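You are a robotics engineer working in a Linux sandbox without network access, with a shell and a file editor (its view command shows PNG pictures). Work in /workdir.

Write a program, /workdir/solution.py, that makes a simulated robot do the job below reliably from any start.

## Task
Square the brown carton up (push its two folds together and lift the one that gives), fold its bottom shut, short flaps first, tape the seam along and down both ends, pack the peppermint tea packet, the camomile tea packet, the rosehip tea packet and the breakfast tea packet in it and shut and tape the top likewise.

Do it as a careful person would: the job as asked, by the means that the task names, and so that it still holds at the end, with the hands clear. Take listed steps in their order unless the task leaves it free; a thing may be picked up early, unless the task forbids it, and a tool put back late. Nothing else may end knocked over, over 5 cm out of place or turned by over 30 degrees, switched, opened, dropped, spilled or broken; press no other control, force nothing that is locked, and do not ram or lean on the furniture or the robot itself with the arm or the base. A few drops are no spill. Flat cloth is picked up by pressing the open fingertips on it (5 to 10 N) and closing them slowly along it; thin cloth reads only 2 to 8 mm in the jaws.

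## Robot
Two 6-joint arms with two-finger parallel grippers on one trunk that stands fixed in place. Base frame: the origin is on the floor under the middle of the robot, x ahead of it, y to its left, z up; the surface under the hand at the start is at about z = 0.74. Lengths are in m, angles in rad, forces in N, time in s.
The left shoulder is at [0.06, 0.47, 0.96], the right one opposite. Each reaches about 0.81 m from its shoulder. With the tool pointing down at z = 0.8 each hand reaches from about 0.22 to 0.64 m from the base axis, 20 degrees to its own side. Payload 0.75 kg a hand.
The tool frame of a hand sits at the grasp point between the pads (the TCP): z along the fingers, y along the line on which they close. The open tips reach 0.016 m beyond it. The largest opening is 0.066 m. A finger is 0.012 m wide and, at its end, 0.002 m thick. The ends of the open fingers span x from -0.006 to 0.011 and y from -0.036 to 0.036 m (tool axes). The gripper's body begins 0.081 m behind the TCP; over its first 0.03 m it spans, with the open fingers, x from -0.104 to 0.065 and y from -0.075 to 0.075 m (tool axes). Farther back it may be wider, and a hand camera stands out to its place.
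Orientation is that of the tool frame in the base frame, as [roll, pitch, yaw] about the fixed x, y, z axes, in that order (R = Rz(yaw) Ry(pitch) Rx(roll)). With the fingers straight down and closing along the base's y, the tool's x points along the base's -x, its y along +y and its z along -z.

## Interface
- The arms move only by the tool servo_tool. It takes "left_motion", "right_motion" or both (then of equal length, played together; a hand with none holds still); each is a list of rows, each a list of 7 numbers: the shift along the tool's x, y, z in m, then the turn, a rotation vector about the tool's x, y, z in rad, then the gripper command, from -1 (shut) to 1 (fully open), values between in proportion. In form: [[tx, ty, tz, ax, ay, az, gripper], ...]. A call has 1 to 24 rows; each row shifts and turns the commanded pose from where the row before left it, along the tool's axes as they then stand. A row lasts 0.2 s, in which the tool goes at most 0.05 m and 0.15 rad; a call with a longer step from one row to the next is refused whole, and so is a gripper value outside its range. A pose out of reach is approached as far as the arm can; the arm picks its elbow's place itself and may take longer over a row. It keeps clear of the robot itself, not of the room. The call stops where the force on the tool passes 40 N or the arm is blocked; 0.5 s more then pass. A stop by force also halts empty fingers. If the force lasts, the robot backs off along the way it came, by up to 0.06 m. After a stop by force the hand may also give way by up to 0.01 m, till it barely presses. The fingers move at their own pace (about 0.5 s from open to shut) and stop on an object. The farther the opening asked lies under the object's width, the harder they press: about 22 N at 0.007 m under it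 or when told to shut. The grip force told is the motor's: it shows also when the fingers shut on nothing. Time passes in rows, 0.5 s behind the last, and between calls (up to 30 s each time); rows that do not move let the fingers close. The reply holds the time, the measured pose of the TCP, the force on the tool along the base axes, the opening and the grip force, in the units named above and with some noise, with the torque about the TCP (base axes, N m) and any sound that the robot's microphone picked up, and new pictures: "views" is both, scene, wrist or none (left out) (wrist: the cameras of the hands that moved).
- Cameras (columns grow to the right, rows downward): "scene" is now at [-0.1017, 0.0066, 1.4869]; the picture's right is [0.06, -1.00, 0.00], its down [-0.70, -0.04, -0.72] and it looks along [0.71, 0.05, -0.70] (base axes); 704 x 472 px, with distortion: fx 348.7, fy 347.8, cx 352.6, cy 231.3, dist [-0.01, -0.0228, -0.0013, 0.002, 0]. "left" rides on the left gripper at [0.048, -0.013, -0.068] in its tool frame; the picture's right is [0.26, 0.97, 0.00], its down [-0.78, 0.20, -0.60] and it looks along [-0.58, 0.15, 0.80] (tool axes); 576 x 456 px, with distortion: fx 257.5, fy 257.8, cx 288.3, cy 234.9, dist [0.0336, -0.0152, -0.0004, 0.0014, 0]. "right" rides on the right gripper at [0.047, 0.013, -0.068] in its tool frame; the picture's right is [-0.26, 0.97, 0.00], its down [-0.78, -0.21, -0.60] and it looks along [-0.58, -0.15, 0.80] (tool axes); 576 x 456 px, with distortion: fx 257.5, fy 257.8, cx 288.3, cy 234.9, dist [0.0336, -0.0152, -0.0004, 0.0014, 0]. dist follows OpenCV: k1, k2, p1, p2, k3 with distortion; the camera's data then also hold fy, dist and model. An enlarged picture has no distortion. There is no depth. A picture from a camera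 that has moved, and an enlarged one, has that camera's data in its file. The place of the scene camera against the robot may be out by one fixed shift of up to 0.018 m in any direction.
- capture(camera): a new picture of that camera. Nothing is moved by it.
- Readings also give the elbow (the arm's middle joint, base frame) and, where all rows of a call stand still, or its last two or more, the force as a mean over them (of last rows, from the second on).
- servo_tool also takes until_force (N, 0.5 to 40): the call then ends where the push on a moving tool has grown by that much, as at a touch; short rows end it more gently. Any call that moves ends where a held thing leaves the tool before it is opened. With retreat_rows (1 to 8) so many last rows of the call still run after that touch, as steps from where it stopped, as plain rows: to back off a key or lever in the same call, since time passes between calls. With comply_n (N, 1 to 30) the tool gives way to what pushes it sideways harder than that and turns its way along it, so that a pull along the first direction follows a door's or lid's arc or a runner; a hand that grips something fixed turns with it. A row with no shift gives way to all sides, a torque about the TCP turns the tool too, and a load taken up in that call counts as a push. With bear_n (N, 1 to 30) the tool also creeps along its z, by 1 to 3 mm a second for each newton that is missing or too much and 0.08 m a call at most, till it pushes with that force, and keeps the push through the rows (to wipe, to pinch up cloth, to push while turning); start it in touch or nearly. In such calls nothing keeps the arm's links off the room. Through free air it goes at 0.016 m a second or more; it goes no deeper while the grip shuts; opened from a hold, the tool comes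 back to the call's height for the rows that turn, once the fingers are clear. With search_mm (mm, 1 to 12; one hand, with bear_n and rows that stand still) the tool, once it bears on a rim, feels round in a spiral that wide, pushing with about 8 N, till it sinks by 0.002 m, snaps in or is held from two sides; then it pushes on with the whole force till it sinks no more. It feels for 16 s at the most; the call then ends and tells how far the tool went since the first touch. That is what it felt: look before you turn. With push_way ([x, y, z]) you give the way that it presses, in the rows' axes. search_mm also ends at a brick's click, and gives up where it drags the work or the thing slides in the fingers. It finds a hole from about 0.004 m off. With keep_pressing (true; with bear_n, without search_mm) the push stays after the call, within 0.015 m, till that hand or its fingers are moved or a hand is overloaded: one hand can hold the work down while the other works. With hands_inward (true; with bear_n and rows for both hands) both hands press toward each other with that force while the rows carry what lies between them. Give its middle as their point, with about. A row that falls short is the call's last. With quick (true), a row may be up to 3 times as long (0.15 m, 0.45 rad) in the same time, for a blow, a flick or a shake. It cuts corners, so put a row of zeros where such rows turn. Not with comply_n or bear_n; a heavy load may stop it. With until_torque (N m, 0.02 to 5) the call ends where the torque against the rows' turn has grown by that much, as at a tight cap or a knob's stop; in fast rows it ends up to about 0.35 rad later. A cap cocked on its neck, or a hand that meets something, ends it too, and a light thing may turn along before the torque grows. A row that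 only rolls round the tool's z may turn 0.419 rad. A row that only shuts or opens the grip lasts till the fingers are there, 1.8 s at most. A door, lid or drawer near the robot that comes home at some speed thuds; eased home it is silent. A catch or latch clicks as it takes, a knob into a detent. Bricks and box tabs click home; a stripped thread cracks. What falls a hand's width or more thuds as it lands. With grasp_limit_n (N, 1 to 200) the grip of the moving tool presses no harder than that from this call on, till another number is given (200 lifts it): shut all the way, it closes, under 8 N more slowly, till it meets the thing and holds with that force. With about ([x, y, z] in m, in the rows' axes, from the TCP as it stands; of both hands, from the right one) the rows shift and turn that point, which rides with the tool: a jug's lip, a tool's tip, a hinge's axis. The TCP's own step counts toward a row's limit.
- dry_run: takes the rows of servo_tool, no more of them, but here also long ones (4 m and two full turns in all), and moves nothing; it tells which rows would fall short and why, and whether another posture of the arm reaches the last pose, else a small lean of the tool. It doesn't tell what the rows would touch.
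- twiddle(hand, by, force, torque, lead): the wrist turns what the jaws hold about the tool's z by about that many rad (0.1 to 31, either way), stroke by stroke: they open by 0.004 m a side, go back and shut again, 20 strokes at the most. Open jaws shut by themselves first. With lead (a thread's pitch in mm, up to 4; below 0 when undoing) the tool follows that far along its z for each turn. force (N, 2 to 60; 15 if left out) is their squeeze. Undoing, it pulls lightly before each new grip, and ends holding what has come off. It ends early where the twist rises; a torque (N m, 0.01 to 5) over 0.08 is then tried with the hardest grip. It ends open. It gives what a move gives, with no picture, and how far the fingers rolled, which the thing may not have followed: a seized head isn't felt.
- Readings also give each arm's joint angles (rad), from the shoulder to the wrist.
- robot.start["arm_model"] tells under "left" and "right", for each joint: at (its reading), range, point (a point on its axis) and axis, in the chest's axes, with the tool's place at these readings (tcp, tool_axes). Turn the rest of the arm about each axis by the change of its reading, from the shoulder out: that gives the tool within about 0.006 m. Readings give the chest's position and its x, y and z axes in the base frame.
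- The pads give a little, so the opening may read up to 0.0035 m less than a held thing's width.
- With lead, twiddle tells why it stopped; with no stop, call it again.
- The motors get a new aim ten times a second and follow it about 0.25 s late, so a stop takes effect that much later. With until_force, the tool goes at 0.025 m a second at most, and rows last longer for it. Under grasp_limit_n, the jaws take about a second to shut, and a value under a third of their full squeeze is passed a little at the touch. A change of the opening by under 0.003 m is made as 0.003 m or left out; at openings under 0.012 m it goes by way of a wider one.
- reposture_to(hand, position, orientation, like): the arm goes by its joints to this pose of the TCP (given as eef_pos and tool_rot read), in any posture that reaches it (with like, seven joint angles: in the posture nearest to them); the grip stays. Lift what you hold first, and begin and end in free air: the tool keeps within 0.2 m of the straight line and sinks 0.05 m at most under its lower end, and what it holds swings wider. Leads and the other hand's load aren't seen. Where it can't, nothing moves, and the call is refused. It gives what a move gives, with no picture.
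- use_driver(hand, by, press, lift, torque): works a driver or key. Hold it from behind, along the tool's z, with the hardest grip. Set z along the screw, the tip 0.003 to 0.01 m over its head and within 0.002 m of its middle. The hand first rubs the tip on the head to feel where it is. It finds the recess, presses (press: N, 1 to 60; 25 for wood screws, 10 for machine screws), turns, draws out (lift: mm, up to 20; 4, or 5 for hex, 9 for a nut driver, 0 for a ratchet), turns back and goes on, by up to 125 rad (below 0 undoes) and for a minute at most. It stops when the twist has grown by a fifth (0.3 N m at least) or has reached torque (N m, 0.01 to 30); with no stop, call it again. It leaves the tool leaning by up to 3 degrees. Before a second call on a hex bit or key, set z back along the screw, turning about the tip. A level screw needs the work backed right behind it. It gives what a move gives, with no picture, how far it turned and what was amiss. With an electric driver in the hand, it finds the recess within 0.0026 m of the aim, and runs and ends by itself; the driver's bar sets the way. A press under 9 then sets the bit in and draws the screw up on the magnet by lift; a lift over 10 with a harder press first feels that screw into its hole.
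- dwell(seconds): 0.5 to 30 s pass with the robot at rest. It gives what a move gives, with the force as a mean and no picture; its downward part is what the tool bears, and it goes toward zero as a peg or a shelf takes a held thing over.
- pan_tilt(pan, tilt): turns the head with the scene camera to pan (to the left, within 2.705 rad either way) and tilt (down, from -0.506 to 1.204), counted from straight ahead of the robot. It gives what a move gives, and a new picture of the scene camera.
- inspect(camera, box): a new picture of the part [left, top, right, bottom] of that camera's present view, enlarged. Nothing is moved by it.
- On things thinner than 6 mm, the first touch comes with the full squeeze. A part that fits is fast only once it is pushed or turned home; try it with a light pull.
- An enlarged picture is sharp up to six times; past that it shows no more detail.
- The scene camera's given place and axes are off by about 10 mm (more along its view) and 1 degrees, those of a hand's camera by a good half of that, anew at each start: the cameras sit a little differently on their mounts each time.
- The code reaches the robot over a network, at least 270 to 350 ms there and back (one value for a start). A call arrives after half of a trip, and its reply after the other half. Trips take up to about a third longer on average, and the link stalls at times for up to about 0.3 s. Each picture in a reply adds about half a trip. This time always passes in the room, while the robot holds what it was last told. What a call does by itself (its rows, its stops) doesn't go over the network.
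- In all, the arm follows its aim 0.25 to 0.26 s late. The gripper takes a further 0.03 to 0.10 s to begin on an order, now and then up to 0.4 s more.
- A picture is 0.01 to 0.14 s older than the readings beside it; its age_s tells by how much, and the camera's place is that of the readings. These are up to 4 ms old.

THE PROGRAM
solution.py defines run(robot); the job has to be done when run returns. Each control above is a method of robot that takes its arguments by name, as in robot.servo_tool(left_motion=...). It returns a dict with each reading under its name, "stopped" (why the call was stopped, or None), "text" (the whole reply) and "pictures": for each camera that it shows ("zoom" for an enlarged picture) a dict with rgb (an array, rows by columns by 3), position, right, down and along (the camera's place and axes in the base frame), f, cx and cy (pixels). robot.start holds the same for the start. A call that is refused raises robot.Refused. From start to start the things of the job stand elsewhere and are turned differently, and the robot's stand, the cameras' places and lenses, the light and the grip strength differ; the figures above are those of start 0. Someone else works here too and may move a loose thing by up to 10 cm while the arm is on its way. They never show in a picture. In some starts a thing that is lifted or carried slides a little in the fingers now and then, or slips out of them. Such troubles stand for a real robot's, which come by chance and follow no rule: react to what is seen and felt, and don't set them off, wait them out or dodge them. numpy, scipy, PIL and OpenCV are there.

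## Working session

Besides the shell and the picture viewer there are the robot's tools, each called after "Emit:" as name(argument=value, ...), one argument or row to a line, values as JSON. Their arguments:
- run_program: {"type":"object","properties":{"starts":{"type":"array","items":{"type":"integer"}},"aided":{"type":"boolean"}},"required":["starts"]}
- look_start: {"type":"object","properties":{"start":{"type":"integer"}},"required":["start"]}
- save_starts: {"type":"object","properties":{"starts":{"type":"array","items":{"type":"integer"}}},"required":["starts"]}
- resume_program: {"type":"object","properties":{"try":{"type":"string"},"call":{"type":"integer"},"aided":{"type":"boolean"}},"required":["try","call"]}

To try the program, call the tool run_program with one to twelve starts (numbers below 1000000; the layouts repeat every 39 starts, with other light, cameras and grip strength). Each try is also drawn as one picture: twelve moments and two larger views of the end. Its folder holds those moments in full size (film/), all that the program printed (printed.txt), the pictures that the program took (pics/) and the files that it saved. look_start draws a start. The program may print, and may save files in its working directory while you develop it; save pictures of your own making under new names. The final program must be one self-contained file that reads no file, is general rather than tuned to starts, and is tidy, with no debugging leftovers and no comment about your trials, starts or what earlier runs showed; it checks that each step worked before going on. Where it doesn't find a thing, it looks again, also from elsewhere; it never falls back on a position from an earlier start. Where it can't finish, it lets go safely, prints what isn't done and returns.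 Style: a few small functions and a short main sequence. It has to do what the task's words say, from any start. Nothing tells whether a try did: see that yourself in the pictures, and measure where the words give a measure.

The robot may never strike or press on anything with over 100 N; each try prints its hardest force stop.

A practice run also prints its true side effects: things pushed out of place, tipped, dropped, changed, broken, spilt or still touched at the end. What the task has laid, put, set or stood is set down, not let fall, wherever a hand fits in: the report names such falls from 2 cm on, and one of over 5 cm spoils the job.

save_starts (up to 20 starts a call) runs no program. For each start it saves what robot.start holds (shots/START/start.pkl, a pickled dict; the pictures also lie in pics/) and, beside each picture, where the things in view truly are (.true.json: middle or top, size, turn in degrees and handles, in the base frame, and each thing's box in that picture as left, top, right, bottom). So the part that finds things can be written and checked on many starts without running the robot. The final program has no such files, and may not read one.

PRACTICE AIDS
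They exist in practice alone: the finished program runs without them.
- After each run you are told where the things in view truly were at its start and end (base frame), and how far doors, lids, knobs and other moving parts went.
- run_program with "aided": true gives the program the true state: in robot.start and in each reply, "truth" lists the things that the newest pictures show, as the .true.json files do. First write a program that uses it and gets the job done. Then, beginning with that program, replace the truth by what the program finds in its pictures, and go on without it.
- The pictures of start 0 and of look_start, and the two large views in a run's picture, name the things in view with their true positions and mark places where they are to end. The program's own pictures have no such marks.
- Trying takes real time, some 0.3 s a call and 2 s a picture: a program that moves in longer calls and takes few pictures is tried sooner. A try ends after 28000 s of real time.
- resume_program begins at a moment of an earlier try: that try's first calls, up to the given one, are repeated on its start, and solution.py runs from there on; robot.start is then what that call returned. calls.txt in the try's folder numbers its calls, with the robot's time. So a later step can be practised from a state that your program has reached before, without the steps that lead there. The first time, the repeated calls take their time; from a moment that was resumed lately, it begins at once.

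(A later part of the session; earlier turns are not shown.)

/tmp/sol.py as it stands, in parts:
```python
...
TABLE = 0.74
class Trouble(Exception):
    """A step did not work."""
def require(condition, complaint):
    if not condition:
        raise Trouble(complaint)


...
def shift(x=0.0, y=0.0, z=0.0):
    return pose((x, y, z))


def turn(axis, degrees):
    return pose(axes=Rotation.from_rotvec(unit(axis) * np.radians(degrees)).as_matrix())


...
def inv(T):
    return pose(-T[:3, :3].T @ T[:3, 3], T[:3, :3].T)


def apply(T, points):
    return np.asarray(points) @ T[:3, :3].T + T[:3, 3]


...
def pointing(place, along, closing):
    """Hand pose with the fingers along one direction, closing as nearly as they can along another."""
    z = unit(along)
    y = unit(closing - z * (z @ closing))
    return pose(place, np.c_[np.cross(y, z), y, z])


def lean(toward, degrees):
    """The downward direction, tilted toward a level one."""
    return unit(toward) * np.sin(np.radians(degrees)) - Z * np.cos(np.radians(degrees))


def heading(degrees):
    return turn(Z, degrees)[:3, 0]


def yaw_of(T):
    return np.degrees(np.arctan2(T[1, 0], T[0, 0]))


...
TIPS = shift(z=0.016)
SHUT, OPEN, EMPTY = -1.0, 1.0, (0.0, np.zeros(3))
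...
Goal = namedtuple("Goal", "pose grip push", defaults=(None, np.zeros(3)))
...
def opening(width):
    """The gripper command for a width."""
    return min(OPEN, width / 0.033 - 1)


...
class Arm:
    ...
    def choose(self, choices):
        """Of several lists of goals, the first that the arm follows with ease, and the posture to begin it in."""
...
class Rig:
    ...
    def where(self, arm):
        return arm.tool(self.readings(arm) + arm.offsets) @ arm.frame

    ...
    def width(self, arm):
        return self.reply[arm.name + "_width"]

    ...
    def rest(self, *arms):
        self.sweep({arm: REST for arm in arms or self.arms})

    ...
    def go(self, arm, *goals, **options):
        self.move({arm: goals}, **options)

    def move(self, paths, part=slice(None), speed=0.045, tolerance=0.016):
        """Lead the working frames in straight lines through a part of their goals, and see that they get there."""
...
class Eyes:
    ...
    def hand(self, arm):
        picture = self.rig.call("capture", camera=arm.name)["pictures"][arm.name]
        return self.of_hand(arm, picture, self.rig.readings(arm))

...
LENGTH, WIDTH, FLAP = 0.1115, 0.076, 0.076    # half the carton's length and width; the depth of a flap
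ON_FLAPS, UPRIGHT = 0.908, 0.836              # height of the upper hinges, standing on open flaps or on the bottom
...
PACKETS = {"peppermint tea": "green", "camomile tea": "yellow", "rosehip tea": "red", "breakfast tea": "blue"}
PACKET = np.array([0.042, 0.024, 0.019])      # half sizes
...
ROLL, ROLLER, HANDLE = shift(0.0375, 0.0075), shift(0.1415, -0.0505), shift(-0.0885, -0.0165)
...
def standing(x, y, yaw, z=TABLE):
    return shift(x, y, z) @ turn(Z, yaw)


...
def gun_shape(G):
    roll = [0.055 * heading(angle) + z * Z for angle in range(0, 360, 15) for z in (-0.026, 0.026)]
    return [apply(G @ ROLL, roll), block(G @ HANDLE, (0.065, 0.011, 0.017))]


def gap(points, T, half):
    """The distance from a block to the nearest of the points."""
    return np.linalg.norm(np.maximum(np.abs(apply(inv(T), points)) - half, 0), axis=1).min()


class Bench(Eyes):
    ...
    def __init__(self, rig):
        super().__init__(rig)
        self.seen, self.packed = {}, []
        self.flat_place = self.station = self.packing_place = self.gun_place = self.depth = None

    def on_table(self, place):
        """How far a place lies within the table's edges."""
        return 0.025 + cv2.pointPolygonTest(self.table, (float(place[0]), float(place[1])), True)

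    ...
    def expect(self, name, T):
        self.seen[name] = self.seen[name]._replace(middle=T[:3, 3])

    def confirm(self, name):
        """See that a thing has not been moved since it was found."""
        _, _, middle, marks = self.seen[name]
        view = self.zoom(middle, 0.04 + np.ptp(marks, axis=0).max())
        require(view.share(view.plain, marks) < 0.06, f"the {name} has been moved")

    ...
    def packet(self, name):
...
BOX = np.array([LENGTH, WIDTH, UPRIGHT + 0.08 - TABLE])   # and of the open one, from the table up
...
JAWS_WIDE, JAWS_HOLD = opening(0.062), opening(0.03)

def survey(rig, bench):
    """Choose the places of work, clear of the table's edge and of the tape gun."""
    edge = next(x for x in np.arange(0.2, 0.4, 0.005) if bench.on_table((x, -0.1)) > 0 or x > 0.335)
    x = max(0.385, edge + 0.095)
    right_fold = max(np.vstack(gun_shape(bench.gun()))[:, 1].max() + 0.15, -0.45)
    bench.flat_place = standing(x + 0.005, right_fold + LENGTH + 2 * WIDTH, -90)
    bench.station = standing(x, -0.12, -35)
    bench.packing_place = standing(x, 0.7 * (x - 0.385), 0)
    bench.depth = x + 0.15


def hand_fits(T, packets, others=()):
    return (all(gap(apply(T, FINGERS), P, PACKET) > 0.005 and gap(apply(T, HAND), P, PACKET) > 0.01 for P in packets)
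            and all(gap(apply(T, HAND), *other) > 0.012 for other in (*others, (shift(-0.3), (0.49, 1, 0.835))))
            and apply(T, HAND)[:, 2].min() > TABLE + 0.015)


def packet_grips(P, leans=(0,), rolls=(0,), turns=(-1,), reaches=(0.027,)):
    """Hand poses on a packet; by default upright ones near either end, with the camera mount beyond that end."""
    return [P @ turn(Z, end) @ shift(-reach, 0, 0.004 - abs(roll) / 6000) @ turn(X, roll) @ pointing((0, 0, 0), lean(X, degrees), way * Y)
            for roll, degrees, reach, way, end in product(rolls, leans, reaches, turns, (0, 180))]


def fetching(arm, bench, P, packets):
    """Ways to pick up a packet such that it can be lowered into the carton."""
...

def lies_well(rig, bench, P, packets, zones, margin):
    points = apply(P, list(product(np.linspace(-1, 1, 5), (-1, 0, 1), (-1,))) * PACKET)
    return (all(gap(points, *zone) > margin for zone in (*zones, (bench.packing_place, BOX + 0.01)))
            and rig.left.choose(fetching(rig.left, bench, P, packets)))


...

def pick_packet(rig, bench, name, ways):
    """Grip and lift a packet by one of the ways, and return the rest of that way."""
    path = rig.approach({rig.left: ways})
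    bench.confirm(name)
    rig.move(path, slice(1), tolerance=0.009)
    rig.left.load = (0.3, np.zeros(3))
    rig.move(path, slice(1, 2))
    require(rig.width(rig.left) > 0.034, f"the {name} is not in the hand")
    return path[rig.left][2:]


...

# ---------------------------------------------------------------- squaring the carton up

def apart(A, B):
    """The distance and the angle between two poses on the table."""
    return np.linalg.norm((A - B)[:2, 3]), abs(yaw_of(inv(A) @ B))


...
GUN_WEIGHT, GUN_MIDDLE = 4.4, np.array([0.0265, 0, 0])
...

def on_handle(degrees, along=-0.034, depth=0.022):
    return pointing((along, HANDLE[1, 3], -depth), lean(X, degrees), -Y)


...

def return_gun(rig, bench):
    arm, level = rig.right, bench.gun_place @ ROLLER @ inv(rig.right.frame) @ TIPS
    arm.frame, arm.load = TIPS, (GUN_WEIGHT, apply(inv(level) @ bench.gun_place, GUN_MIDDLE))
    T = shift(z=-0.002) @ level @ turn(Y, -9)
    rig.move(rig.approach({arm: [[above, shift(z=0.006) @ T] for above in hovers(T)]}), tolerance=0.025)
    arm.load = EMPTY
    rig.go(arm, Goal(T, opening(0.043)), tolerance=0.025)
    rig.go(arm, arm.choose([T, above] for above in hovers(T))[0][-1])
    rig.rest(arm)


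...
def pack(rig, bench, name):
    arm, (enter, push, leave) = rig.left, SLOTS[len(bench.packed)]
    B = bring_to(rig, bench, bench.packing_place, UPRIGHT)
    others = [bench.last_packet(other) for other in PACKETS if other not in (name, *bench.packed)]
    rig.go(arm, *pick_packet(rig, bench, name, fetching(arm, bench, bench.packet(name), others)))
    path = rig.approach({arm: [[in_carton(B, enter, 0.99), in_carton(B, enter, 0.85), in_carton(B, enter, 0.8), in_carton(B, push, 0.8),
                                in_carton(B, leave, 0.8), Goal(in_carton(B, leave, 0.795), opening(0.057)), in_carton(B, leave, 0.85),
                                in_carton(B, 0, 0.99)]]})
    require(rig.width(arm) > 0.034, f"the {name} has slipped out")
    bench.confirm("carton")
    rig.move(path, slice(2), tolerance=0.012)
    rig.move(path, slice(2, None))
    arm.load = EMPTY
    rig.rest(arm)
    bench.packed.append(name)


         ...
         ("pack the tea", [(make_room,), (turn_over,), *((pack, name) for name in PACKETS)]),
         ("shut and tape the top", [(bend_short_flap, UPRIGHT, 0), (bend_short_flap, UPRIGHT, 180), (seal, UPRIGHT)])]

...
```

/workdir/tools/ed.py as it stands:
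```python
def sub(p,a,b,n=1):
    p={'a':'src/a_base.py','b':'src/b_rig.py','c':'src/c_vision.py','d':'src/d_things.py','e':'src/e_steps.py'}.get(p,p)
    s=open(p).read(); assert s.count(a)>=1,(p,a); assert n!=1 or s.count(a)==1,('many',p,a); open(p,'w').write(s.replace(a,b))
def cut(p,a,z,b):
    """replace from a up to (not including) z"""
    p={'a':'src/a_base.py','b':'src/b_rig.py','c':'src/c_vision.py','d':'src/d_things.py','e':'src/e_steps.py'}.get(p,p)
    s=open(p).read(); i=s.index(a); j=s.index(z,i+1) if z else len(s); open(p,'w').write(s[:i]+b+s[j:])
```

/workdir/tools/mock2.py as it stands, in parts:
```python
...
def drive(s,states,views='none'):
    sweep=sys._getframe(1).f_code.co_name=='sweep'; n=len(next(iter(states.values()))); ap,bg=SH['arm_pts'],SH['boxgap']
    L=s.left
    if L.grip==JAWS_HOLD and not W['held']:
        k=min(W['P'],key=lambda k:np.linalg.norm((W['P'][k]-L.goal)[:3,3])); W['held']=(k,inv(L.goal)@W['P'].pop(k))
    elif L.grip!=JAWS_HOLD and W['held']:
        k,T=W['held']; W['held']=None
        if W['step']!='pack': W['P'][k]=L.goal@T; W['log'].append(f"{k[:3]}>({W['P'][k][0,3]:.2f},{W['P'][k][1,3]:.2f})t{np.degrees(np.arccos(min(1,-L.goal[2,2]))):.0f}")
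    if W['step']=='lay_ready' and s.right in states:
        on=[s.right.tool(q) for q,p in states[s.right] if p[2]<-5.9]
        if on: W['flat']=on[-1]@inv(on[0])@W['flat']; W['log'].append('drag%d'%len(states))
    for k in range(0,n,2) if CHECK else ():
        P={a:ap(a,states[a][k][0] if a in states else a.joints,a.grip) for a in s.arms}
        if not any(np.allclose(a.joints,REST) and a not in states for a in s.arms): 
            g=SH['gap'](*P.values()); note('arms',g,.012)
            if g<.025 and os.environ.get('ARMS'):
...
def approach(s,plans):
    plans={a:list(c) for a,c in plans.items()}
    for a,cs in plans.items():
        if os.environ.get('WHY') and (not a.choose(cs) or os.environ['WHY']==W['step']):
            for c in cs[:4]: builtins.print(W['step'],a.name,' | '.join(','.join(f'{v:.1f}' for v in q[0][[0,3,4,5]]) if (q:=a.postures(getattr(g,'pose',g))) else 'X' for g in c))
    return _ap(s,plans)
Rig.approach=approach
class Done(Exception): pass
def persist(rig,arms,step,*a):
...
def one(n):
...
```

```bash
cd /workdir && python3 - <<'E'
exec(open('tools/ed.py').read())
cut('e','def survey(','def hand_fits','''def survey(rig, bench):
    """Choose the places of work, clear of the table's edge and of the tape gun."""
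    edge = next(x for x in np.arange(0.2, 0.4, 0.005) if bench.on_table((x, -0.1)) > 0 or x > 0.335)
    x, gun = max(0.378, edge + 0.095), np.vstack(gun_shape(bench.gun()))
    right_fold = max(-0.45, *(gun[:, 1] + np.where(np.abs(gun[:, 0] - x) < 0.08, 0.175, 0.07)))
    bench.flat_place = standing(max(x, 0.39), right_fold + LENGTH + 2 * WIDTH, -90)
    bench.station = standing(x, -0.12, -35)
    bench.packing_place = standing(x, 0.7 * (x - 0.385), 0)
    bench.depth = x + 0.16


''')
cut('e','def lies_well(','def pick_packet','''def outline_of(P):
    return apply(P, list(product(np.linspace(-1, 1, 5), (-1, 0, 1), (-1,))) * PACKET)


def lies_well(rig, bench, P, packets, zones, margin):
    return (all(gap(outline_of(P), *zone) > margin for zone in (*zones, (bench.packing_place, BOX + 0.01)))
            and rig.left.choose(fetching(rig.left, bench, P, packets)))


def free_spots(bench, packets, rightmost, leftmost):
    """Places on the table with room for a packet and the fingers, in an order that fills a row."""
    spots = product(np.arange(0.26, 0.6, 0.015), np.arange(rightmost, leftmost, 0.015), range(-180, 180, 45))
    for x, y, yaw in sorted(spots, key=lambda spot: spot[0] - 0.3 * spot[1] + 0.2 * abs(heading(spot[2])[0])):
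        points = outline_of(standing(x, y, yaw, TABLE + PACKET[2]))
        if (points[:, 0].max() < bench.depth and all(gap(points, other, PACKET) > 0.022 for other in packets)
                and min(map(bench.on_table, points)) > 0.012):
            yield standing(x, y, yaw, TABLE + PACKET[2])


def carrying(arm, P, packets, spots):
    """A way to carry a packet to the first of the spots that suits the arm, if there is one."""
    up = shift(z=0.055)
    grips = [T for T in packet_grips(P, (0, 25, 42), (0, 12, -12, 24, -24), (1, -1), (0, 0.025))
             if hand_fits(T, packets) and arm.choose([[T @ shift(z=-0.1), T, up @ T]])][:8]
    for S in spots if grips else ():
        ends = [(T, S @ inv(P) @ T) for T in grips if hand_fits(S @ inv(P) @ T, packets)]
        chosen = arm.choose([Goal(T @ shift(z=-0.1), JAWS_WIDE), Goal(T, JAWS_HOLD), up @ T, up @ E, shift(z=0.012) @ E,
                             Goal(E, JAWS_WIDE), E @ shift(z=-0.1)] for T, E in ends)
        if chosen:
            return arm, chosen[0]
    return None


''')
cut('e','def pick_packet','# ---------------------------------------------------------------- squaring','''def pick_packet(rig, bench, name, arm, ways):
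    """Grip and lift a packet by one of the ways, and return the rest of that way."""
    path = rig.approach({arm: ways})
    bench.confirm(name)
    rig.move(path, slice(1), tolerance=0.009)
    arm.load = (0.3, np.zeros(3))
    rig.move(path, slice(1, 2))
    require(rig.width(arm) > 0.034, f"the {name} is not in the hand")
    return path[arm][2:]


def make_room(rig, bench, zones=()):
    """Move aside the packets that lie in one of the zones or cannot be packed from where they lie.

    One that the left hand cannot get at is first brought nearer by the right hand."""
    packets = {name: bench.packet(name) for name in PACKETS if name not in bench.packed}
    for name in 3 * sorted(packets, key=lambda name: -packets[name][1, 3]):
        P, others = packets[name], [packets[other] for other in packets if other != name]
        aside = (S for S in free_spots(bench, others, 0.1, 0.5) if lies_well(rig, bench, S, others, zones, 0.012))
        nearer = (S for S in free_spots(bench, others, P[1, 3] + 0.06, 0.11) if S[0, 3] > 0.33)
        plan = not lies_well(rig, bench, P, others, zones, 0.003) and (
            carrying(rig.left, P, others, aside) or carrying(rig.right, P, others, nearer))
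        if plan:
            arm, way = plan
            rig.go(arm, *pick_packet(rig, bench, name, arm, [way]))
            arm.load = EMPTY
            rig.rest(arm)
            bench.expect(name, way[-2].pose)
            packets[name] = bench.packet(name)


''')
sub('e','pick_packet(rig, bench, name, fetching(','pick_packet(rig, bench, name, arm, fetching(')
cut('e','def on_handle','def return_gun','''def on_handle(degrees, along=-0.034, depth=0.022, way=-1):
    return pointing((along, HANDLE[1, 3], -depth), lean(X, degrees), way * Y)


def hovers(T):
    """Poses above a grip on the gun, the later ones with the nose higher."""
    return [shift(z=0.09) @ T @ turn(Y, degrees) for degrees in (10, 20, 30, 0)]


def handy_place(arm, G):
    """The nearest place where the hand can take the gun from behind."""
    for ahead, yaw in product((0, 0.03, 0.05, 0.07, 0.09, 0.11, -0.03), (0, 11, -11, 18, -18)):
        place = shift(ahead) @ G @ turn(Z, yaw)
        grips = [shift(-0.008 * (ahead > 0)) @ place @ turn(Z, error) @ on_handle(38) for error in ((-6, 0, 6) if ahead or yaw else (-3, 3))]
        if all(hand_fits(T, ()) and arm.choose([above, T] for above in hovers(T)) for T in grips):
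            return place
    raise Trouble("the tape gun is out of reach")


def slide_gun(rig, bench, start, end):
    arm, up = rig.right, shift(z=0.08)
    path = rig.approach({arm: [[Goal(up @ start @ T, opening(0.043)), Goal(start @ T, SHUT), Goal(end @ T, push=1.5 * Z),
                                Goal(end @ T, opening(0.043)), up @ end @ T]
                               for T in (on_handle(degrees, -0.04, 0.016, 1) for degrees in (10, 30))]})
    bench.confirm("tape gun")
    rig.move(path, tolerance=0.02)
    rig.rest(arm)
    bench.expect("tape gun", end)


def take_gun(rig, bench):
    arm, G = rig.right, bench.gun()
    for _ in range(3):
        if not np.allclose(handy_place(arm, G), G):
            slide_gun(rig, bench, G, handy_place(arm, G))
            G = bench.gun()
    bench.gun_place, T = G, G @ on_handle(38)
    path = rig.approach({arm: [[Goal(above, opening(0.043)), Goal(T, SHUT), above] for above in hovers(T)]})
    bench.confirm("tape gun")
    rig.move(path, slice(1), tolerance=0.01)
    held = inv(on_handle(49, -0.038, 0.019))
    arm.load = (GUN_WEIGHT, apply(held, GUN_MIDDLE))
    rig.move(path, slice(1, 2))
    require(0.018 < rig.width(arm) < 0.026, "the tape gun is not in the hand")
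    arm.frame, arm.load = TIPS @ held @ ROLLER, (GUN_WEIGHT, apply(inv(ROLLER), GUN_MIDDLE))


def put_gun_back(rig, bench):
    """Slide the gun to where it lay at first, if it has left that place."""
    for _ in range(3):
        G = bench.gun()
        if np.all(np.less(apart(G, bench.gun_home), (0.025, 20))):
            return
        slide_gun(rig, bench, G, bench.gun_home)
    raise Trouble("the tape gun does not come back to its place")


''')
sub('e','''    x, gun = max(0.378, edge + 0.095), np.vstack(gun_shape(bench.gun()))
''','''    bench.gun_home = bench.gun()
    x, gun = max(0.378, edge + 0.095), np.vstack(gun_shape(bench.gun_home))
''')
sub('e','(seal, UPRIGHT)])]','(seal, UPRIGHT)]),\n         ("put the tape gun back", [(put_gun_back,)])]')
sub('d','self.packing_place = self.gun_place = self.depth = None','self.packing_place = self.gun_home = self.gun_place = self.depth = None')
m='tools/mock2.py'
cut(m,'    L=s.left\n','    if L.grip==JAWS_HOLD and',"    L=s.right if s.right.grip==JAWS_HOLD or (W['held'] and W['held'][2] is s.right) else s.left\n")
sub(m,"W['P'].pop(k))","W['P'].pop(k),L)"); sub(m,"k,T=W['held'];","k,T,_=W['held'];"); sub(m,"{k[:3]}>(","{k[:3]}{'R'*(L.side<0)}>(")
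sub(m,"class Done(","""_sg=slide_gun
def slide_gun(rig,b,s,e):
    old=W['step']; W['step']='take_gun'; _sg(rig,b,s,e); W['step']=old; W['G']=e; W['log'].append('gun%+.2f,%+.0f'%((e-s)[0,3],yaw_of(inv(s)@e)))
class Done(""")
E
cat > tools/m.sh <<'E'
#!/bin/bash
cd /workdir; python3 tools/mock2.py "$@" | sed -E 's/ pics=[0-9]* x=[0-9]*//; s/ [a-z]{3}>\([^)]*\)t[0-9]+/./g' | cut -c1-${W:-220}
E
chmod +x tools/m.sh; time tools/m.sh
```

```text
0 t=533 cpu=4.. drag2            shift(z=0.01) @ goal @ T, Goal(shift(z=0.002) @ goal @ T, opening(0.026)), shift(z=0.15) @ goal @ T]
                               for T in grips]})
  File "/workdir/tools/mock2.py", line 72, in approach
    return _ap(s,plans)
  File "/tmp/sol.py", line 307, in approach
    self.sweep({arm: q for arm, (_, q) in chosen.items()})
  File "/tmp/sol.py", line 290, in sweep
    self.drive({arm: [(q, np.zeros(3)) for q in stretch] for arm, stretch in stretches.items()}, views)
  File "/workdir/tools/mock2.py", line 22, in drive
    k=min(W['P'],key=lambda k:np.linalg.norm((W['P'][k]-L.goal)[:3,3])); W['held']=(k,inv(L.goal)@W['P'].pop(k),L)
ValueError: min() iterable argument is empty

1 t=533 cpu=4.. drag2 gun+0.03,+0            shift(z=0.01) @ goal @ T, Goal(shift(z=0.002) @ goal @ T, opening(0.026)), shift(z=0.15) @ goal @ T]
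                               for T in grips]})
  File "/workdir/tools/mock2.py", line 72, in approach
    return _ap(s,plans)
  File "/tmp/sol.py", line 307, in approach
    self.sweep({arm: q for arm, (_, q) in chosen.items()})
  File "/tmp/sol.py", line 290, in sweep
    self.drive({arm: [(q, np.zeros(3)) for q in stretch] for arm, stretch in stretches.items()}, views)
  File "/workdir/tools/mock2.py", line 22, in drive
    k=min(W['P'],key=lambda k:np.linalg.norm((W['P'][k]-L.goal)[:3,3])); W['held']=(k,inv(L.goal)@W['P'].pop(k),L)
ValueError: min() iterable argument is empty

2 t=583 cpu=5.... drag2            shift(z=0.01) @ goal @ T, Goal(shift(z=0.002) @ goal @ T, opening(0.026)), shift(z=0.15) @ goal @ T]
                               for T in grips]})
  File "/workdir/tools/mock2.py", line 72, in approach
    return _ap(s,plans)
  File "/tmp/sol.py", line 307, in approach
    self.sweep({arm: q for arm, (_, q) in chosen.items()})
  File "/tmp/sol.py", line 290, in sweep
    self.drive({arm: [(q, np.zeros(3)) for q in stretch] for arm, stretch in stretches.items()}, views)
  File "/workdir/tools/mock2.py", line 22, in drive
    k=min(W['P'],key=lambda k:np.linalg.norm((W['P'][k]-L.goal)[:3,3])); W['held']=(k,inv(L.goal)@W['P'].pop(k),L)
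ValueError: min() iterable argument is empty

   lay_rea:l_board=8@859 seal:r_leaf=4@1191
3 t=489 cpu=4. drag1            shift(z=0.01) @ goal @ T, Goal(shift(z=0.002) @ goal @ T, opening(0.026)), shift(z=0.15) @ goal @ T]
                               for T in grips]})
  File "/workdir/tools/mock2.py", line 72, in approach
    return _ap(s,plans)
  File "/tmp/sol.py", line 307, in approach
    self.sweep({arm: q for arm, (_, q) in chosen.items()})
  File "/tmp/sol.py", line 290, in sweep
    self.drive({arm: [(q, np.zeros(3)) for q in stretch] for arm, stretch in stretches.items()}, views)
  File "/workdir/tools/mock2.py", line 22, in drive
    k=min(W['P'],key=lambda k:np.linalg.norm((W['P'][k]-L.goal)[:3,3])); W['held']=(k,inv(L.goal)@W['P'].pop(k),L)
ValueError: min() iterable argument is empty

4 t=591 cpu=5.... drag2 gun+0.03,-18            shift(z=0.01) @ goal @ T, Goal(shift(z=0.002) @ goal @ T, opening(0.026)), shift(z=0.15) @ goal @ T]
                               for T in grips]})
  File "/workdir/tools/mock2.py", line 72, in approach
    return _ap(s,plans)
  File "/tmp/sol.py", line 307, in approach
    self.sweep({arm: q for arm, (_, q) in chosen.items()})
  File "/tmp/sol.py", line 290, in sweep
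    self.drive({arm: [(q, np.zeros(3)) for q in stretch] for arm, stretch in stretches.items()}, views)
  File "/workdir/tools/mock2.py", line 22, in drive
    k=min(W['P'],key=lambda k:np.linalg.norm((W['P'][k]-L.goal)[:3,3])); W['held']=(k,inv(L.goal)@W['P'].pop(k),L)
ValueError: min() iterable argument is empty

5 t=580 cpu=5... drag2 drag2 gun+0.00,+18            shift(z=0.01) @ goal @ T, Goal(shift(z=0.002) @ goal @ T, opening(0.026)), shift(z=0.15) @ goal @ T]
                               for T in grips]})
  File "/workdir/tools/mock2.py", line 72, in approach
    return _ap(s,plans)
  File "/tmp/sol.py", line 307, in approach
    self.sweep({arm: q for arm, (_, q) in chosen.items()})
  File "/tmp/sol.py", line 290, in sweep
    self.drive({arm: [(q, np.zeros(3)) for q in stretch] for arm, stretch in stretches.items()}, views)
  File "/workdir/tools/mock2.py", line 22, in drive
    k=min(W['P'],key=lambda k:np.linalg.norm((W['P'][k]-L.goal)[:3,3])); W['held']=(k,inv(L.goal)@W['P'].pop(k),L)
ValueError: min() iterable argument is empty

   seal:r_box=-6@1178
6 t=540 cpu=4.. drag2            shift(z=0.01) @ goal @ T, Goal(shift(z=0.002) @ goal @ T, opening(0.026)), shift(z=0.15) @ goal @ T]
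                               for T in grips]})
  File "/workdir/tools/mock2.py", line 72, in approach
    return _ap(s,plans)
  File "/tmp/sol.py", line 307, in approach
    self.sweep({arm: q for arm, (_, q) in chosen.items()})
  File "/tmp/sol.py", line 290, in sweep
    self.drive({arm: [(q, np.zeros(3)) for q in stretch] for arm, stretch in stretches.items()}, views)
  File "/workdir/tools/mock2.py", line 22, in drive
    k=min(W['P'],key=lambda k:np.linalg.norm((W['P'][k]-L.goal)[:3,3])); W['held']=(k,inv(L.goal)@W['P'].pop(k),L)
ValueError: min() iterable argument is empty

7 t=545 cpu=4... drag1            shift(z=0.01) @ goal @ T, Goal(shift(z=0.002) @ goal @ T, opening(0.026)), shift(z=0.15) @ goal @ T]
                               for T in grips]})
  File "/workdir/tools/mock2.py", line 72, in approach
    return _ap(s,plans)
  File "/tmp/sol.py", line 307, in approach
    self.sweep({arm: q for arm, (_, q) in chosen.items()})
  File "/tmp/sol.py", line 290, in sweep
    self.drive({arm: [(q, np.zeros(3)) for q in stretch] for arm, stretch in stretches.items()}, views)
  File "/workdir/tools/mock2.py", line 22, in drive
    k=min(W['P'],key=lambda k:np.linalg.norm((W['P'][k]-L.goal)[:3,3])); W['held']=(k,inv(L.goal)@W['P'].pop(k),L)
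ValueError: min() iterable argument is empty

8 t=598 cpu=5.... drag2            shift(z=0.01) @ goal @ T, Goal(shift(z=0.002) @ goal @ T, opening(0.026)), shift(z=0.15) @ goal @ T]
                               for T in grips]})
  File "/workdir/tools/mock2.py", line 72, in approach
    return _ap(s,plans)
  File "/tmp/sol.py", line 307, in approach
    self.sweep({arm: q for arm, (_, q) in chosen.items()})
  File "/tmp/sol.py", line 290, in sweep
    self.drive({arm: [(q, np.zeros(3)) for q in stretch] for arm, stretch in stretches.items()}, views)
  File "/workdir/tools/mock2.py", line 22, in drive
    k=min(W['P'],key=lambda k:np.linalg.norm((W['P'][k]-L.goal)[:3,3])); W['held']=(k,inv(L.goal)@W['P'].pop(k),L)
ValueError: min() iterable argument is empty

9 t=579 cpu=5... drag2 gun+0.03,+0            shift(z=0.01) @ goal @ T, Goal(shift(z=0.002) @ goal @ T, opening(0.026)), shift(z=0.15) @ goal @ T]
                               for T in grips]})
  File "/workdir/tools/mock2.py", line 72, in approach
    return _ap(s,plans)
  File "/tmp/sol.py", line 307, in approach
    self.sweep({arm: q for arm, (_, q) in chosen.items()})
  File "/tmp/sol.py", line 290, in sweep
    self.drive({arm: [(q, np.zeros(3)) for q in stretch] for arm, stretch in stretches.items()}, views)
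  File "/workdir/tools/mock2.py", line 22, in drive
    k=min(W['P'],key=lambda k:np.linalg.norm((W['P'][k]-L.goal)[:3,3])); W['held']=(k,inv(L.goal)@W['P'].pop(k),L)
ValueError: min() iterable argument is empty

10 t=510 cpu=4. drag2            shift(z=0.01) @ goal @ T, Goal(shift(z=0.002) @ goal @ T, opening(0.026)), shift(z=0.15) @ goal @ T]
                               for T in grips]})
  File "/workdir/tools/mock2.py", line 72, in approach
    return _ap(s,plans)
  File "/tmp/sol.py", line 307, in approach
    self.sweep({arm: q for arm, (_, q) in chosen.items()})
  File "/tmp/sol.py", line 290, in sweep
    self.drive({arm: [(q, np.zeros(3)) for q in stretch] for arm, stretch in stretches.items()}, views)
  File "/workdir/tools/mock2.py", line 22, in drive
    k=min(W['P'],key=lambda k:np.linalg.norm((W['P'][k]-L.goal)[:3,3])); W['held']=(k,inv(L.goal)@W['P'].pop(k),L)
ValueError: min() iterable argument is empty

11 t=589 cpu=5.... drag2 gun+0.00,-11            shift(z=0.01) @ goal @ T, Goal(shift(z=0.002) @ goal @ T, opening(0.026)), shift(z=0.15) @ goal @ T]
                               for T in grips]})
  File "/workdir/tools/mock2.py", line 72, in approach
    return _ap(s,plans)
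  File "/tmp/sol.py", line 307, in approach
    self.sweep({arm: q for arm, (_, q) in chosen.items()})
  File "/tmp/sol.py", line 290, in sweep
    self.drive({arm: [(q, np.zeros(3)) for q in stretch] for arm, stretch in stretches.items()}, views)
  File "/workdir/tools/mock2.py", line 22, in drive
    k=min(W['P'],key=lambda k:np.linalg.norm((W['P'][k]-L.goal)[:3,3])); W['held']=(k,inv(L.goal)@W['P'].pop(k),L)
ValueError: min() iterable argument is empty

12 t=530 cpu=4.. drag2            shift(z=0.01) @ goal @ T, Goal(shift(z=0.002) @ goal @ T, opening(0.026)), shift(z=0.15) @ goal @ T]
                               for T in grips]})
  File "/workdir/tools/mock2.py", line 72, in approach
    return _ap(s,plans)
  File "/tmp/sol.py", line 307, in approach
    self.sweep({arm: q for arm, (_, q) in chosen.items()})
  File "/tmp/sol.py", line 290, in sweep
    self.drive({arm: [(q, np.zeros(3)) for q in stretch] for arm, stretch in stretches.items()}, views)
  File "/workdir/tools/mock2.py", line 22, in drive
    k=min(W['P'],key=lambda k:np.linalg.norm((W['P'][k]-L.goal)[:3,3])); W['held']=(k,inv(L.goal)@W['P'].pop(k),L)
ValueError: min() iterable argument is empty

13 t=578 cpu=5.... drag2            shift(z=0.01) @ goal @ T, Goal(shift(z=0.002) @ goal @ T, opening(0.026)), shift(z=0.15) @ goal @ T]
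                               for T in grips]})
  File "/workdir/tools/mock2.py", line 72, in approach
    return _ap(s,plans)
  File "/tmp/sol.py", line 307, in approach
    self.sweep({arm: q for arm, (_, q) in chosen.items()})
  File "/tmp/sol.py", line 290, in sweep
    self.drive({arm: [(q, np.zeros(3)) for q in stretch] for arm, stretch in stretches.items()}, views)
  File "/workdir/tools/mock2.py", line 22, in drive
    k=min(W['P'],key=lambda k:np.linalg.norm((W['P'][k]-L.goal)[:3,3])); W['held']=(k,inv(L.goal)@W['P'].pop(k),L)
ValueError: min() iterable argument is empty

14 t=497 cpu=4. drag2            shift(z=0.01) @ goal @ T, Goal(shift(z=0.002) @ goal @ T, opening(0.026)), shift(z=0.15) @ goal @ T]
                               for T in grips]})
  File "/workdir/tools/mock2.py", line 72, in approach
    return _ap(s,plans)
  File "/tmp/sol.py", line 307, in approach
    self.sweep({arm: q for arm, (_, q) in chosen.items()})
  File "/tmp/sol.py", line 290, in sweep
    self.drive({arm: [(q, np.zeros(3)) for q in stretch] for arm, stretch in stretches.items()}, views)
  File "/workdir/tools/mock2.py", line 22, in drive
    k=min(W['P'],key=lambda k:np.linalg.norm((W['P'][k]-L.goal)[:3,3])); W['held']=(k,inv(L.goal)@W['P'].pop(k),L)
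ValueError: min() iterable argument is empty

15 t=569 cpu=5... drag1 gun+0.03,+11            shift(z=0.01) @ goal @ T, Goal(shift(z=0.002) @ goal @ T, opening(0.026)), shift(z=0.15) @ goal @ T]
                               for T in grips]})
  File "/workdir/tools/mock2.py", line 72, in approach
    return _ap(s,plans)
  File "/tmp/sol.py", line 307, in approach
    self.sweep({arm: q for arm, (_, q) in chosen.items()})
  File "/tmp/sol.py", line 290, in sweep
    self.drive({arm: [(q, np.zeros(3)) for q in stretch] for arm, stretch in stretches.items()}, views)
  File "/workdir/tools/mock2.py", line 22, in drive
    k=min(W['P'],key=lambda k:np.linalg.norm((W['P'][k]-L.goal)[:3,3])); W['held']=(k,inv(L.goal)@W['P'].pop(k),L)
ValueError: min() iterable argument is empty

   lay_rea:l_board=10@859
16 t=539 cpu=4.. drag2 gun+0.00,-11            shift(z=0.01) @ goal @ T, Goal(shift(z=0.002) @ goal @ T, opening(0.026)), shift(z=0.15) @ goal @ T]
                               for T in grips]})
  File "/workdir/tools/mock2.py", line 72, in approach
    return _ap(s,plans)
  File "/tmp/sol.py", line 307, in approach
    self.sweep({arm: q for arm, (_, q) in chosen.items()})
  File "/tmp/sol.py", line 290, in sweep
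    self.drive({arm: [(q, np.zeros(3)) for q in stretch] for arm, stretch in stretches.items()}, views)
  File "/workdir/tools/mock2.py", line 22, in drive
    k=min(W['P'],key=lambda k:np.linalg.norm((W['P'][k]-L.goal)[:3,3])); W['held']=(k,inv(L.goal)@W['P'].pop(k),L)
ValueError: min() iterable argument is empty

17 t=583 cpu=5.... drag1 drag2            shift(z=0.01) @ goal @ T, Goal(shift(z=0.002) @ goal @ T, opening(0.026)), shift(z=0.15) @ goal @ T]
                               for T in grips]})
  File "/workdir/tools/mock2.py", line 72, in approach
    return _ap(s,plans)
  File "/tmp/sol.py", line 307, in approach
    self.sweep({arm: q for arm, (_, q) in chosen.items()})
  File "/tmp/sol.py", line 290, in sweep
    self.drive({arm: [(q, np.zeros(3)) for q in stretch] for arm, stretch in stretches.items()}, views)
  File "/workdir/tools/mock2.py", line 22, in drive
    k=min(W['P'],key=lambda k:np.linalg.norm((W['P'][k]-L.goal)[:3,3])); W['held']=(k,inv(L.goal)@W['P'].pop(k),L)
ValueError: min() iterable argument is empty

   lay_rea:l_board=10@859
18 t=549 cpu=5. rosR>(0.34,0.10)t25. drag1            shift(z=0.01) @ goal @ T, Goal(shift(z=0.002) @ goal @ T, opening(0.026)), shift(z=0.15) @ goal @ T]
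                               for T in grips]})
  File "/workdir/tools/mock2.py", line 72, in approach
    return _ap(s,plans)
  File "/tmp/sol.py", line 307, in approach
    self.sweep({arm: q for arm, (_, q) in chosen.items()})
  File "/tmp/sol.py", line 290, in sweep
    self.drive({arm: [(q, np.zeros(3)) for q in stretch] for arm, stretch in stretches.items()}, views)
  File "/workdir/tools/mock2.py", line 22, in drive
    k=min(W['P'],key=lambda k:np.linalg.norm((W['P'][k]-L.goal)[:3,3])); W['held']=(k,inv(L.goal)@W['P'].pop(k),L)
ValueError: min() iterable argument is empty

19 t=590 cpu=5.... drag2 gun+0.00,+11            shift(z=0.01) @ goal @ T, Goal(shift(z=0.002) @ goal @ T, opening(0.026)), shift(z=0.15) @ goal @ T]
                               for T in grips]})
  File "/workdir/tools/mock2.py", line 72, in approach
    return _ap(s,plans)
  File "/tmp/sol.py", line 307, in approach
    self.sweep({arm: q for arm, (_, q) in chosen.items()})
  File "/tmp/sol.py", line 290, in sweep
    self.drive({arm: [(q, np.zeros(3)) for q in stretch] for arm, stretch in stretches.items()}, views)
  File "/workdir/tools/mock2.py", line 22, in drive
    k=min(W['P'],key=lambda k:np.linalg.norm((W['P'][k]-L.goal)[:3,3])); W['held']=(k,inv(L.goal)@W['P'].pop(k),L)
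ValueError: min() iterable argument is empty

20 t=559 cpu=5... drag2 gun+0.03,+0            shift(z=0.01) @ goal @ T, Goal(shift(z=0.002) @ goal @ T, opening(0.026)), shift(z=0.15) @ goal @ T]
                               for T in grips]})
  File "/workdir/tools/mock2.py", line 72, in approach
    return _ap(s,plans)
  File "/tmp/sol.py", line 307, in approach
    self.sweep({arm: q for arm, (_, q) in chosen.items()})
  File "/tmp/sol.py", line 290, in sweep
    self.drive({arm: [(q, np.zeros(3)) for q in stretch] for arm, stretch in stretches.items()}, views)
  File "/workdir/tools/mock2.py", line 22, in drive
    k=min(W['P'],key=lambda k:np.linalg.norm((W['P'][k]-L.goal)[:3,3])); W['held']=(k,inv(L.goal)@W['P'].pop(k),L)
ValueError: min() iterable argument is empty

21 t=539 cpu=4... drag1            shift(z=0.01) @ goal @ T, Goal(shift(z=0.002) @ goal @ T, opening(0.026)), shift(z=0.15) @ goal @ T]
                               for T in grips]})
  File "/workdir/tools/mock2.py", line 72, in approach
    return _ap(s,plans)
  File "/tmp/sol.py", line 307, in approach
    self.sweep({arm: q for arm, (_, q) in chosen.items()})
  File "/tmp/sol.py", line 290, in sweep
    self.drive({arm: [(q, np.zeros(3)) for q in stretch] for arm, stretch in stretches.items()}, views)
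  File "/workdir/tools/mock2.py", line 22, in drive
    k=min(W['P'],key=lambda k:np.linalg.norm((W['P'][k]-L.goal)[:3,3])); W['held']=(k,inv(L.goal)@W['P'].pop(k),L)
ValueError: min() iterable argument is empty

22 t=534 cpu=4.. drag1 gun+0.09,+11            shift(z=0.01) @ goal @ T, Goal(shift(z=0.002) @ goal @ T, opening(0.026)), shift(z=0.15) @ goal @ T]
                               for T in grips]})
  File "/workdir/tools/mock2.py", line 72, in approach
    return _ap(s,plans)
  File "/tmp/sol.py", line 307, in approach
    self.sweep({arm: q for arm, (_, q) in chosen.items()})
  File "/tmp/sol.py", line 290, in sweep
    self.drive({arm: [(q, np.zeros(3)) for q in stretch] for arm, stretch in stretches.items()}, views)
  File "/workdir/tools/mock2.py", line 22, in drive
    k=min(W['P'],key=lambda k:np.linalg.norm((W['P'][k]-L.goal)[:3,3])); W['held']=(k,inv(L.goal)@W['P'].pop(k),L)
ValueError: min() iterable argument is empty

   lay_rea:r_board=6@898
23 t=595 cpu=5... pepR>(0.34,0.11)t34. drag1            shift(z=0.01) @ goal @ T, Goal(shift(z=0.002) @ goal @ T, opening(0.026)), shift(z=0.15) @ goal @ T]
                               for T in grips]})
  File "/workdir/tools/mock2.py", line 72, in approach
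    return _ap(s,plans)
  File "/tmp/sol.py", line 307, in approach
    self.sweep({arm: q for arm, (_, q) in chosen.items()})
  File "/tmp/sol.py", line 290, in sweep
    self.drive({arm: [(q, np.zeros(3)) for q in stretch] for arm, stretch in stretches.items()}, views)
  File "/workdir/tools/mock2.py", line 22, in drive
    k=min(W['P'],key=lambda k:np.linalg.norm((W['P'][k]-L.goal)[:3,3])); W['held']=(k,inv(L.goal)@W['P'].pop(k),L)
ValueError: min() iterable argument is empty

24 t=549 cpu=4... drag2            shift(z=0.01) @ goal @ T, Goal(shift(z=0.002) @ goal @ T, opening(0.026)), shift(z=0.15) @ goal @ T]
                               for T in grips]})
  File "/workdir/tools/mock2.py", line 72, in approach
    return _ap(s,plans)
  File "/tmp/sol.py", line 307, in approach
    self.sweep({arm: q for arm, (_, q) in chosen.items()})
  File "/tmp/sol.py", line 290, in sweep
    self.drive({arm: [(q, np.zeros(3)) for q in stretch] for arm, stretch in stretches.items()}, views)
  File "/workdir/tools/mock2.py", line 22, in drive
    k=min(W['P'],key=lambda k:np.linalg.norm((W['P'][k]-L.goal)[:3,3])); W['held']=(k,inv(L.goal)@W['P'].pop(k),L)
ValueError: min() iterable argument is empty

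25 t=564 cpu=4... drag1 drag2            shift(z=0.01) @ goal @ T, Goal(shift(z=0.002) @ goal @ T, opening(0.026)), shift(z=0.15) @ goal @ T]
                               for T in grips]})
  File "/workdir/tools/mock2.py", line 72, in approach
    return _ap(s,plans)
  File "/tmp/sol.py", line 307, in approach
    self.sweep({arm: q for arm, (_, q) in chosen.items()})
  File "/tmp/sol.py", line 290, in sweep
    self.drive({arm: [(q, np.zeros(3)) for q in stretch] for arm, stretch in stretches.items()}, views)
  File "/workdir/tools/mock2.py", line 22, in drive
    k=min(W['P'],key=lambda k:np.linalg.norm((W['P'][k]-L.goal)[:3,3])); W['held']=(k,inv(L.goal)@W['P'].pop(k),L)
ValueError: min() iterable argument is empty

26 t=556 cpu=5... drag2            shift(z=0.01) @ goal @ T, Goal(shift(z=0.002) @ goal @ T, opening(0.026)), shift(z=0.15) @ goal @ T]
                               for T in grips]})
  File "/workdir/tools/mock2.py", line 72, in approach
    return _ap(s,plans)
  File "/tmp/sol.py", line 307, in approach
    self.sweep({arm: q for arm, (_, q) in chosen.items()})
  File "/tmp/sol.py", line 290, in sweep
    self.drive({arm: [(q, np.zeros(3)) for q in stretch] for arm, stretch in stretches.items()}, views)
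  File "/workdir/tools/mock2.py", line 22, in drive
    k=min(W['P'],key=lambda k:np.linalg.norm((W['P'][k]-L.goal)[:3,3])); W['held']=(k,inv(L.goal)@W['P'].pop(k),L)
ValueError: min() iterable argument is empty

27 t=550 cpu=4... drag1            shift(z=0.01) @ goal @ T, Goal(shift(z=0.002) @ goal @ T, opening(0.026)), shift(z=0.15) @ goal @ T]
                               for T in grips]})
  File "/workdir/tools/mock2.py", line 72, in approach
    return _ap(s,plans)
  File "/tmp/sol.py", line 307, in approach
    self.sweep({arm: q for arm, (_, q) in chosen.items()})
  File "/tmp/sol.py", line 290, in sweep
    self.drive({arm: [(q, np.zeros(3)) for q in stretch] for arm, stretch in stretches.items()}, views)
  File "/workdir/tools/mock2.py", line 22, in drive
    k=min(W['P'],key=lambda k:np.linalg.norm((W['P'][k]-L.goal)[:3,3])); W['held']=(k,inv(L.goal)@W['P'].pop(k),L)
ValueError: min() iterable argument is empty

28 t=521 cpu=4.. drag1            shift(z=0.01) @ goal @ T, Goal(shift(z=0.002) @ goal @ T, opening(0.026)), shift(z=0.15) @ goal @ T]
                               for T in grips]})
  File "/workdir/tools/mock2.py", line 72, in approach
    return _ap(s,plans)
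  File "/tmp/sol.py", line 307, in approach
    self.sweep({arm: q for arm, (_, q) in chosen.items()})
  File "/tmp/sol.py", line 290, in sweep
    self.drive({arm: [(q, np.zeros(3)) for q in stretch] for arm, stretch in stretches.items()}, views)
  File "/workdir/tools/mock2.py", line 22, in drive
    k=min(W['P'],key=lambda k:np.linalg.norm((W['P'][k]-L.goal)[:3,3])); W['held']=(k,inv(L.goal)@W['P'].pop(k),L)
ValueError: min() iterable argument is empty

29 t=523 cpu=4.. drag1            shift(z=0.01) @ goal @ T, Goal(shift(z=0.002) @ goal @ T, opening(0.026)), shift(z=0.15) @ goal @ T]
                               for T in grips]})
  File "/workdir/tools/mock2.py", line 72, in approach
    return _ap(s,plans)
  File "/tmp/sol.py", line 307, in approach
    self.sweep({arm: q for arm, (_, q) in chosen.items()})
  File "/tmp/sol.py", line 290, in sweep
    self.drive({arm: [(q, np.zeros(3)) for q in stretch] for arm, stretch in stretches.items()}, views)
  File "/workdir/tools/mock2.py", line 22, in drive
    k=min(W['P'],key=lambda k:np.linalg.norm((W['P'][k]-L.goal)[:3,3])); W['held']=(k,inv(L.goal)@W['P'].pop(k),L)
ValueError: min() iterable argument is empty

30 t=546 cpu=4.. drag2 gun+0.00,+11            shift(z=0.01) @ goal @ T, Goal(shift(z=0.002) @ goal @ T, opening(0.026)), shift(z=0.15) @ goal @ T]
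                               for T in grips]})
  File "/workdir/tools/mock2.py", line 72, in approach
    return _ap(s,plans)
  File "/tmp/sol.py", line 307, in approach
    self.sweep({arm: q for arm, (_, q) in chosen.items()})
  File "/tmp/sol.py", line 290, in sweep
    self.drive({arm: [(q, np.zeros(3)) for q in stretch] for arm, stretch in stretches.items()}, views)
  File "/workdir/tools/mock2.py", line 22, in drive
    k=min(W['P'],key=lambda k:np.linalg.norm((W['P'][k]-L.goal)[:3,3])); W['held']=(k,inv(L.goal)@W['P'].pop(k),L)
ValueError: min() iterable argument is empty

31 t=540 cpu=4.. drag1 gun+0.00,+11            shift(z=0.01) @ goal @ T, Goal(shift(z=0.002) @ goal @ T, opening(0.026)), shift(z=0.15) @ goal @ T]
                               for T in grips]})
  File "/workdir/tools/mock2.py", line 72, in approach
    return _ap(s,plans)
  File "/tmp/sol.py", line 307, in approach
    self.sweep({arm: q for arm, (_, q) in chosen.items()})
  File "/tmp/sol.py", line 290, in sweep
    self.drive({arm: [(q, np.zeros(3)) for q in stretch] for arm, stretch in stretches.items()}, views)
  File "/workdir/tools/mock2.py", line 22, in drive
    k=min(W['P'],key=lambda k:np.linalg.norm((W['P'][k]-L.goal)[:3,3])); W['held']=(k,inv(L.goal)@W['P'].pop(k),L)
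ValueError: min() iterable argument is empty

32 t=594 cpu=5.. breR>(0.33,0.08)t25. drag1 drag2            shift(z=0.01) @ goal @ T, Goal(shift(z=0.002) @ goal @ T, opening(0.026)), shift(z=0.15) @ goal @ T]
                               for T in grips]})
  File "/workdir/tools/mock2.py", line 72, in approach
    return _ap(s,plans)
  File "/tmp/sol.py", line 307, in approach
    self.sweep({arm: q for arm, (_, q) in chosen.items()})
  File "/tmp/sol.py", line 290, in sweep
    self.drive({arm: [(q, np.zeros(3)) for q in stretch] for arm, stretch in stretches.items()}, views)
  File "/workdir/tools/mock2.py", line 22, in drive
    k=min(W['P'],key=lambda k:np.linalg.norm((W['P'][k]-L.goal)[:3,3])); W['held']=(k,inv(L.goal)@W['P'].pop(k),L)
ValueError: min() iterable argument is empty

33 t=586 cpu=5.... drag1 drag2 gun+0.00,+11            shift(z=0.01) @ goal @ T, Goal(shift(z=0.002) @ goal @ T, opening(0.026)), shift(z=0.15) @ goal @ T]
                               for T in grips]})
  File "/workdir/tools/mock2.py", line 72, in approach
    return _ap(s,plans)
  File "/tmp/sol.py", line 307, in approach
    self.sweep({arm: q for arm, (_, q) in chosen.items()})
  File "/tmp/sol.py", line 290, in sweep
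    self.drive({arm: [(q, np.zeros(3)) for q in stretch] for arm, stretch in stretches.items()}, views)
  File "/workdir/tools/mock2.py", line 22, in drive
    k=min(W['P'],key=lambda k:np.linalg.norm((W['P'][k]-L.goal)[:3,3])); W['held']=(k,inv(L.goal)@W['P'].pop(k),L)
ValueError: min() iterable argument is empty

34 t=566 cpu=5... drag2 gun+0.00,+11            shift(z=0.01) @ goal @ T, Goal(shift(z=0.002) @ goal @ T, opening(0.026)), shift(z=0.15) @ goal @ T]
                               for T in grips]})
  File "/workdir/tools/mock2.py", line 72, in approach
    return _ap(s,plans)
  File "/tmp/sol.py", line 307, in approach
    self.sweep({arm: q for arm, (_, q) in chosen.items()})
  File "/tmp/sol.py", line 290, in sweep
    self.drive({arm: [(q, np.zeros(3)) for q in stretch] for arm, stretch in stretches.items()}, views)
  File "/workdir/tools/mock2.py", line 22, in drive
    k=min(W['P'],key=lambda k:np.linalg.norm((W['P'][k]-L.goal)[:3,3])); W['held']=(k,inv(L.goal)@W['P'].pop(k),L)
ValueError: min() iterable argument is empty

   lay_rea:l_board=9@859
35 t=561 cpu=5... drag2            shift(z=0.01) @ goal @ T, Goal(shift(z=0.002) @ goal @ T, opening(0.026)), shift(z=0.15) @ goal @ T]
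                               for T in grips]})
  File "/workdir/tools/mock2.py", line 72, in approach
    return _ap(s,plans)
  File "/tmp/sol.py", line 307, in approach
    self.sweep({arm: q for arm, (_, q) in chosen.items()})
  File "/tmp/sol.py", line 290, in sweep
    self.drive({arm: [(q, np.zeros(3)) for q in stretch] for arm, stretch in stretches.items()}, views)
  File "/workdir/tools/mock2.py", line 22, in drive
    k=min(W['P'],key=lambda k:np.linalg.norm((W['P'][k]-L.goal)[:3,3])); W['held']=(k,inv(L.goal)@W['P'].pop(k),L)
ValueError: min() iterable argument is empty

36 t=598 cpu=5.... drag1 gun+0.05,+18            shift(z=0.01) @ goal @ T, Goal(shift(z=0.002) @ goal @ T, opening(0.026)), shift(z=0.15) @ goal @ T]
                               for T in grips]})
  File "/workdir/tools/mock2.py", line 72, in approach
    return _ap(s,plans)
  File "/tmp/sol.py", line 307, in approach
    self.sweep({arm: q for arm, (_, q) in chosen.items()})
  File "/tmp/sol.py", line 290, in sweep
    self.drive({arm: [(q, np.zeros(3)) for q in stretch] for arm, stretch in stretches.items()}, views)
  File "/workdir/tools/mock2.py", line 22, in drive
    k=min(W['P'],key=lambda k:np.linalg.norm((W['P'][k]-L.goal)[:3,3])); W['held']=(k,inv(L.goal)@W['P'].pop(k),L)
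ValueError: min() iterable argument is empty

37 t=556 cpu=5... drag2            shift(z=0.01) @ goal @ T, Goal(shift(z=0.002) @ goal @ T, opening(0.026)), shift(z=0.15) @ goal @ T]
                               for T in grips]})
  File "/workdir/tools/mock2.py", line 72, in approach
    return _ap(s,plans)
  File "/tmp/sol.py", line 307, in approach
    self.sweep({arm: q for arm, (_, q) in chosen.items()})
  File "/tmp/sol.py", line 290, in sweep
    self.drive({arm: [(q, np.zeros(3)) for q in stretch] for arm, stretch in stretches.items()}, views)
  File "/workdir/tools/mock2.py", line 22, in drive
    k=min(W['P'],key=lambda k:np.linalg.norm((W['P'][k]-L.goal)[:3,3])); W['held']=(k,inv(L.goal)@W['P'].pop(k),L)
ValueError: min() iterable argument is empty

38 t=557 cpu=5... drag2            shift(z=0.01) @ goal @ T, Goal(shift(z=0.002) @ goal @ T, opening(0.026)), shift(z=0.15) @ goal @ T]
                               for T in grips]})
  File "/workdir/tools/mock2.py", line 72, in approach
    return _ap(s,plans)
  File "/tmp/sol.py", line 307, in approach
    self.sweep({arm: q for arm, (_, q) in chosen.items()})
  File "/tmp/sol.py", line 290, in sweep
    self.drive({arm: [(q, np.zeros(3)) for q in stretch] for arm, stretch in stretches.items()}, views)
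  File "/workdir/tools/mock2.py", line 22, in drive
    k=min(W['P'],key=lambda k:np.linalg.norm((W['P'][k]-L.goal)[:3,3])); W['held']=(k,inv(L.goal)@W['P'].pop(k),L)
ValueError: min() iterable argument is empty

real	1m28.146s
user	2m54.285s
sys	0m0.128s
```

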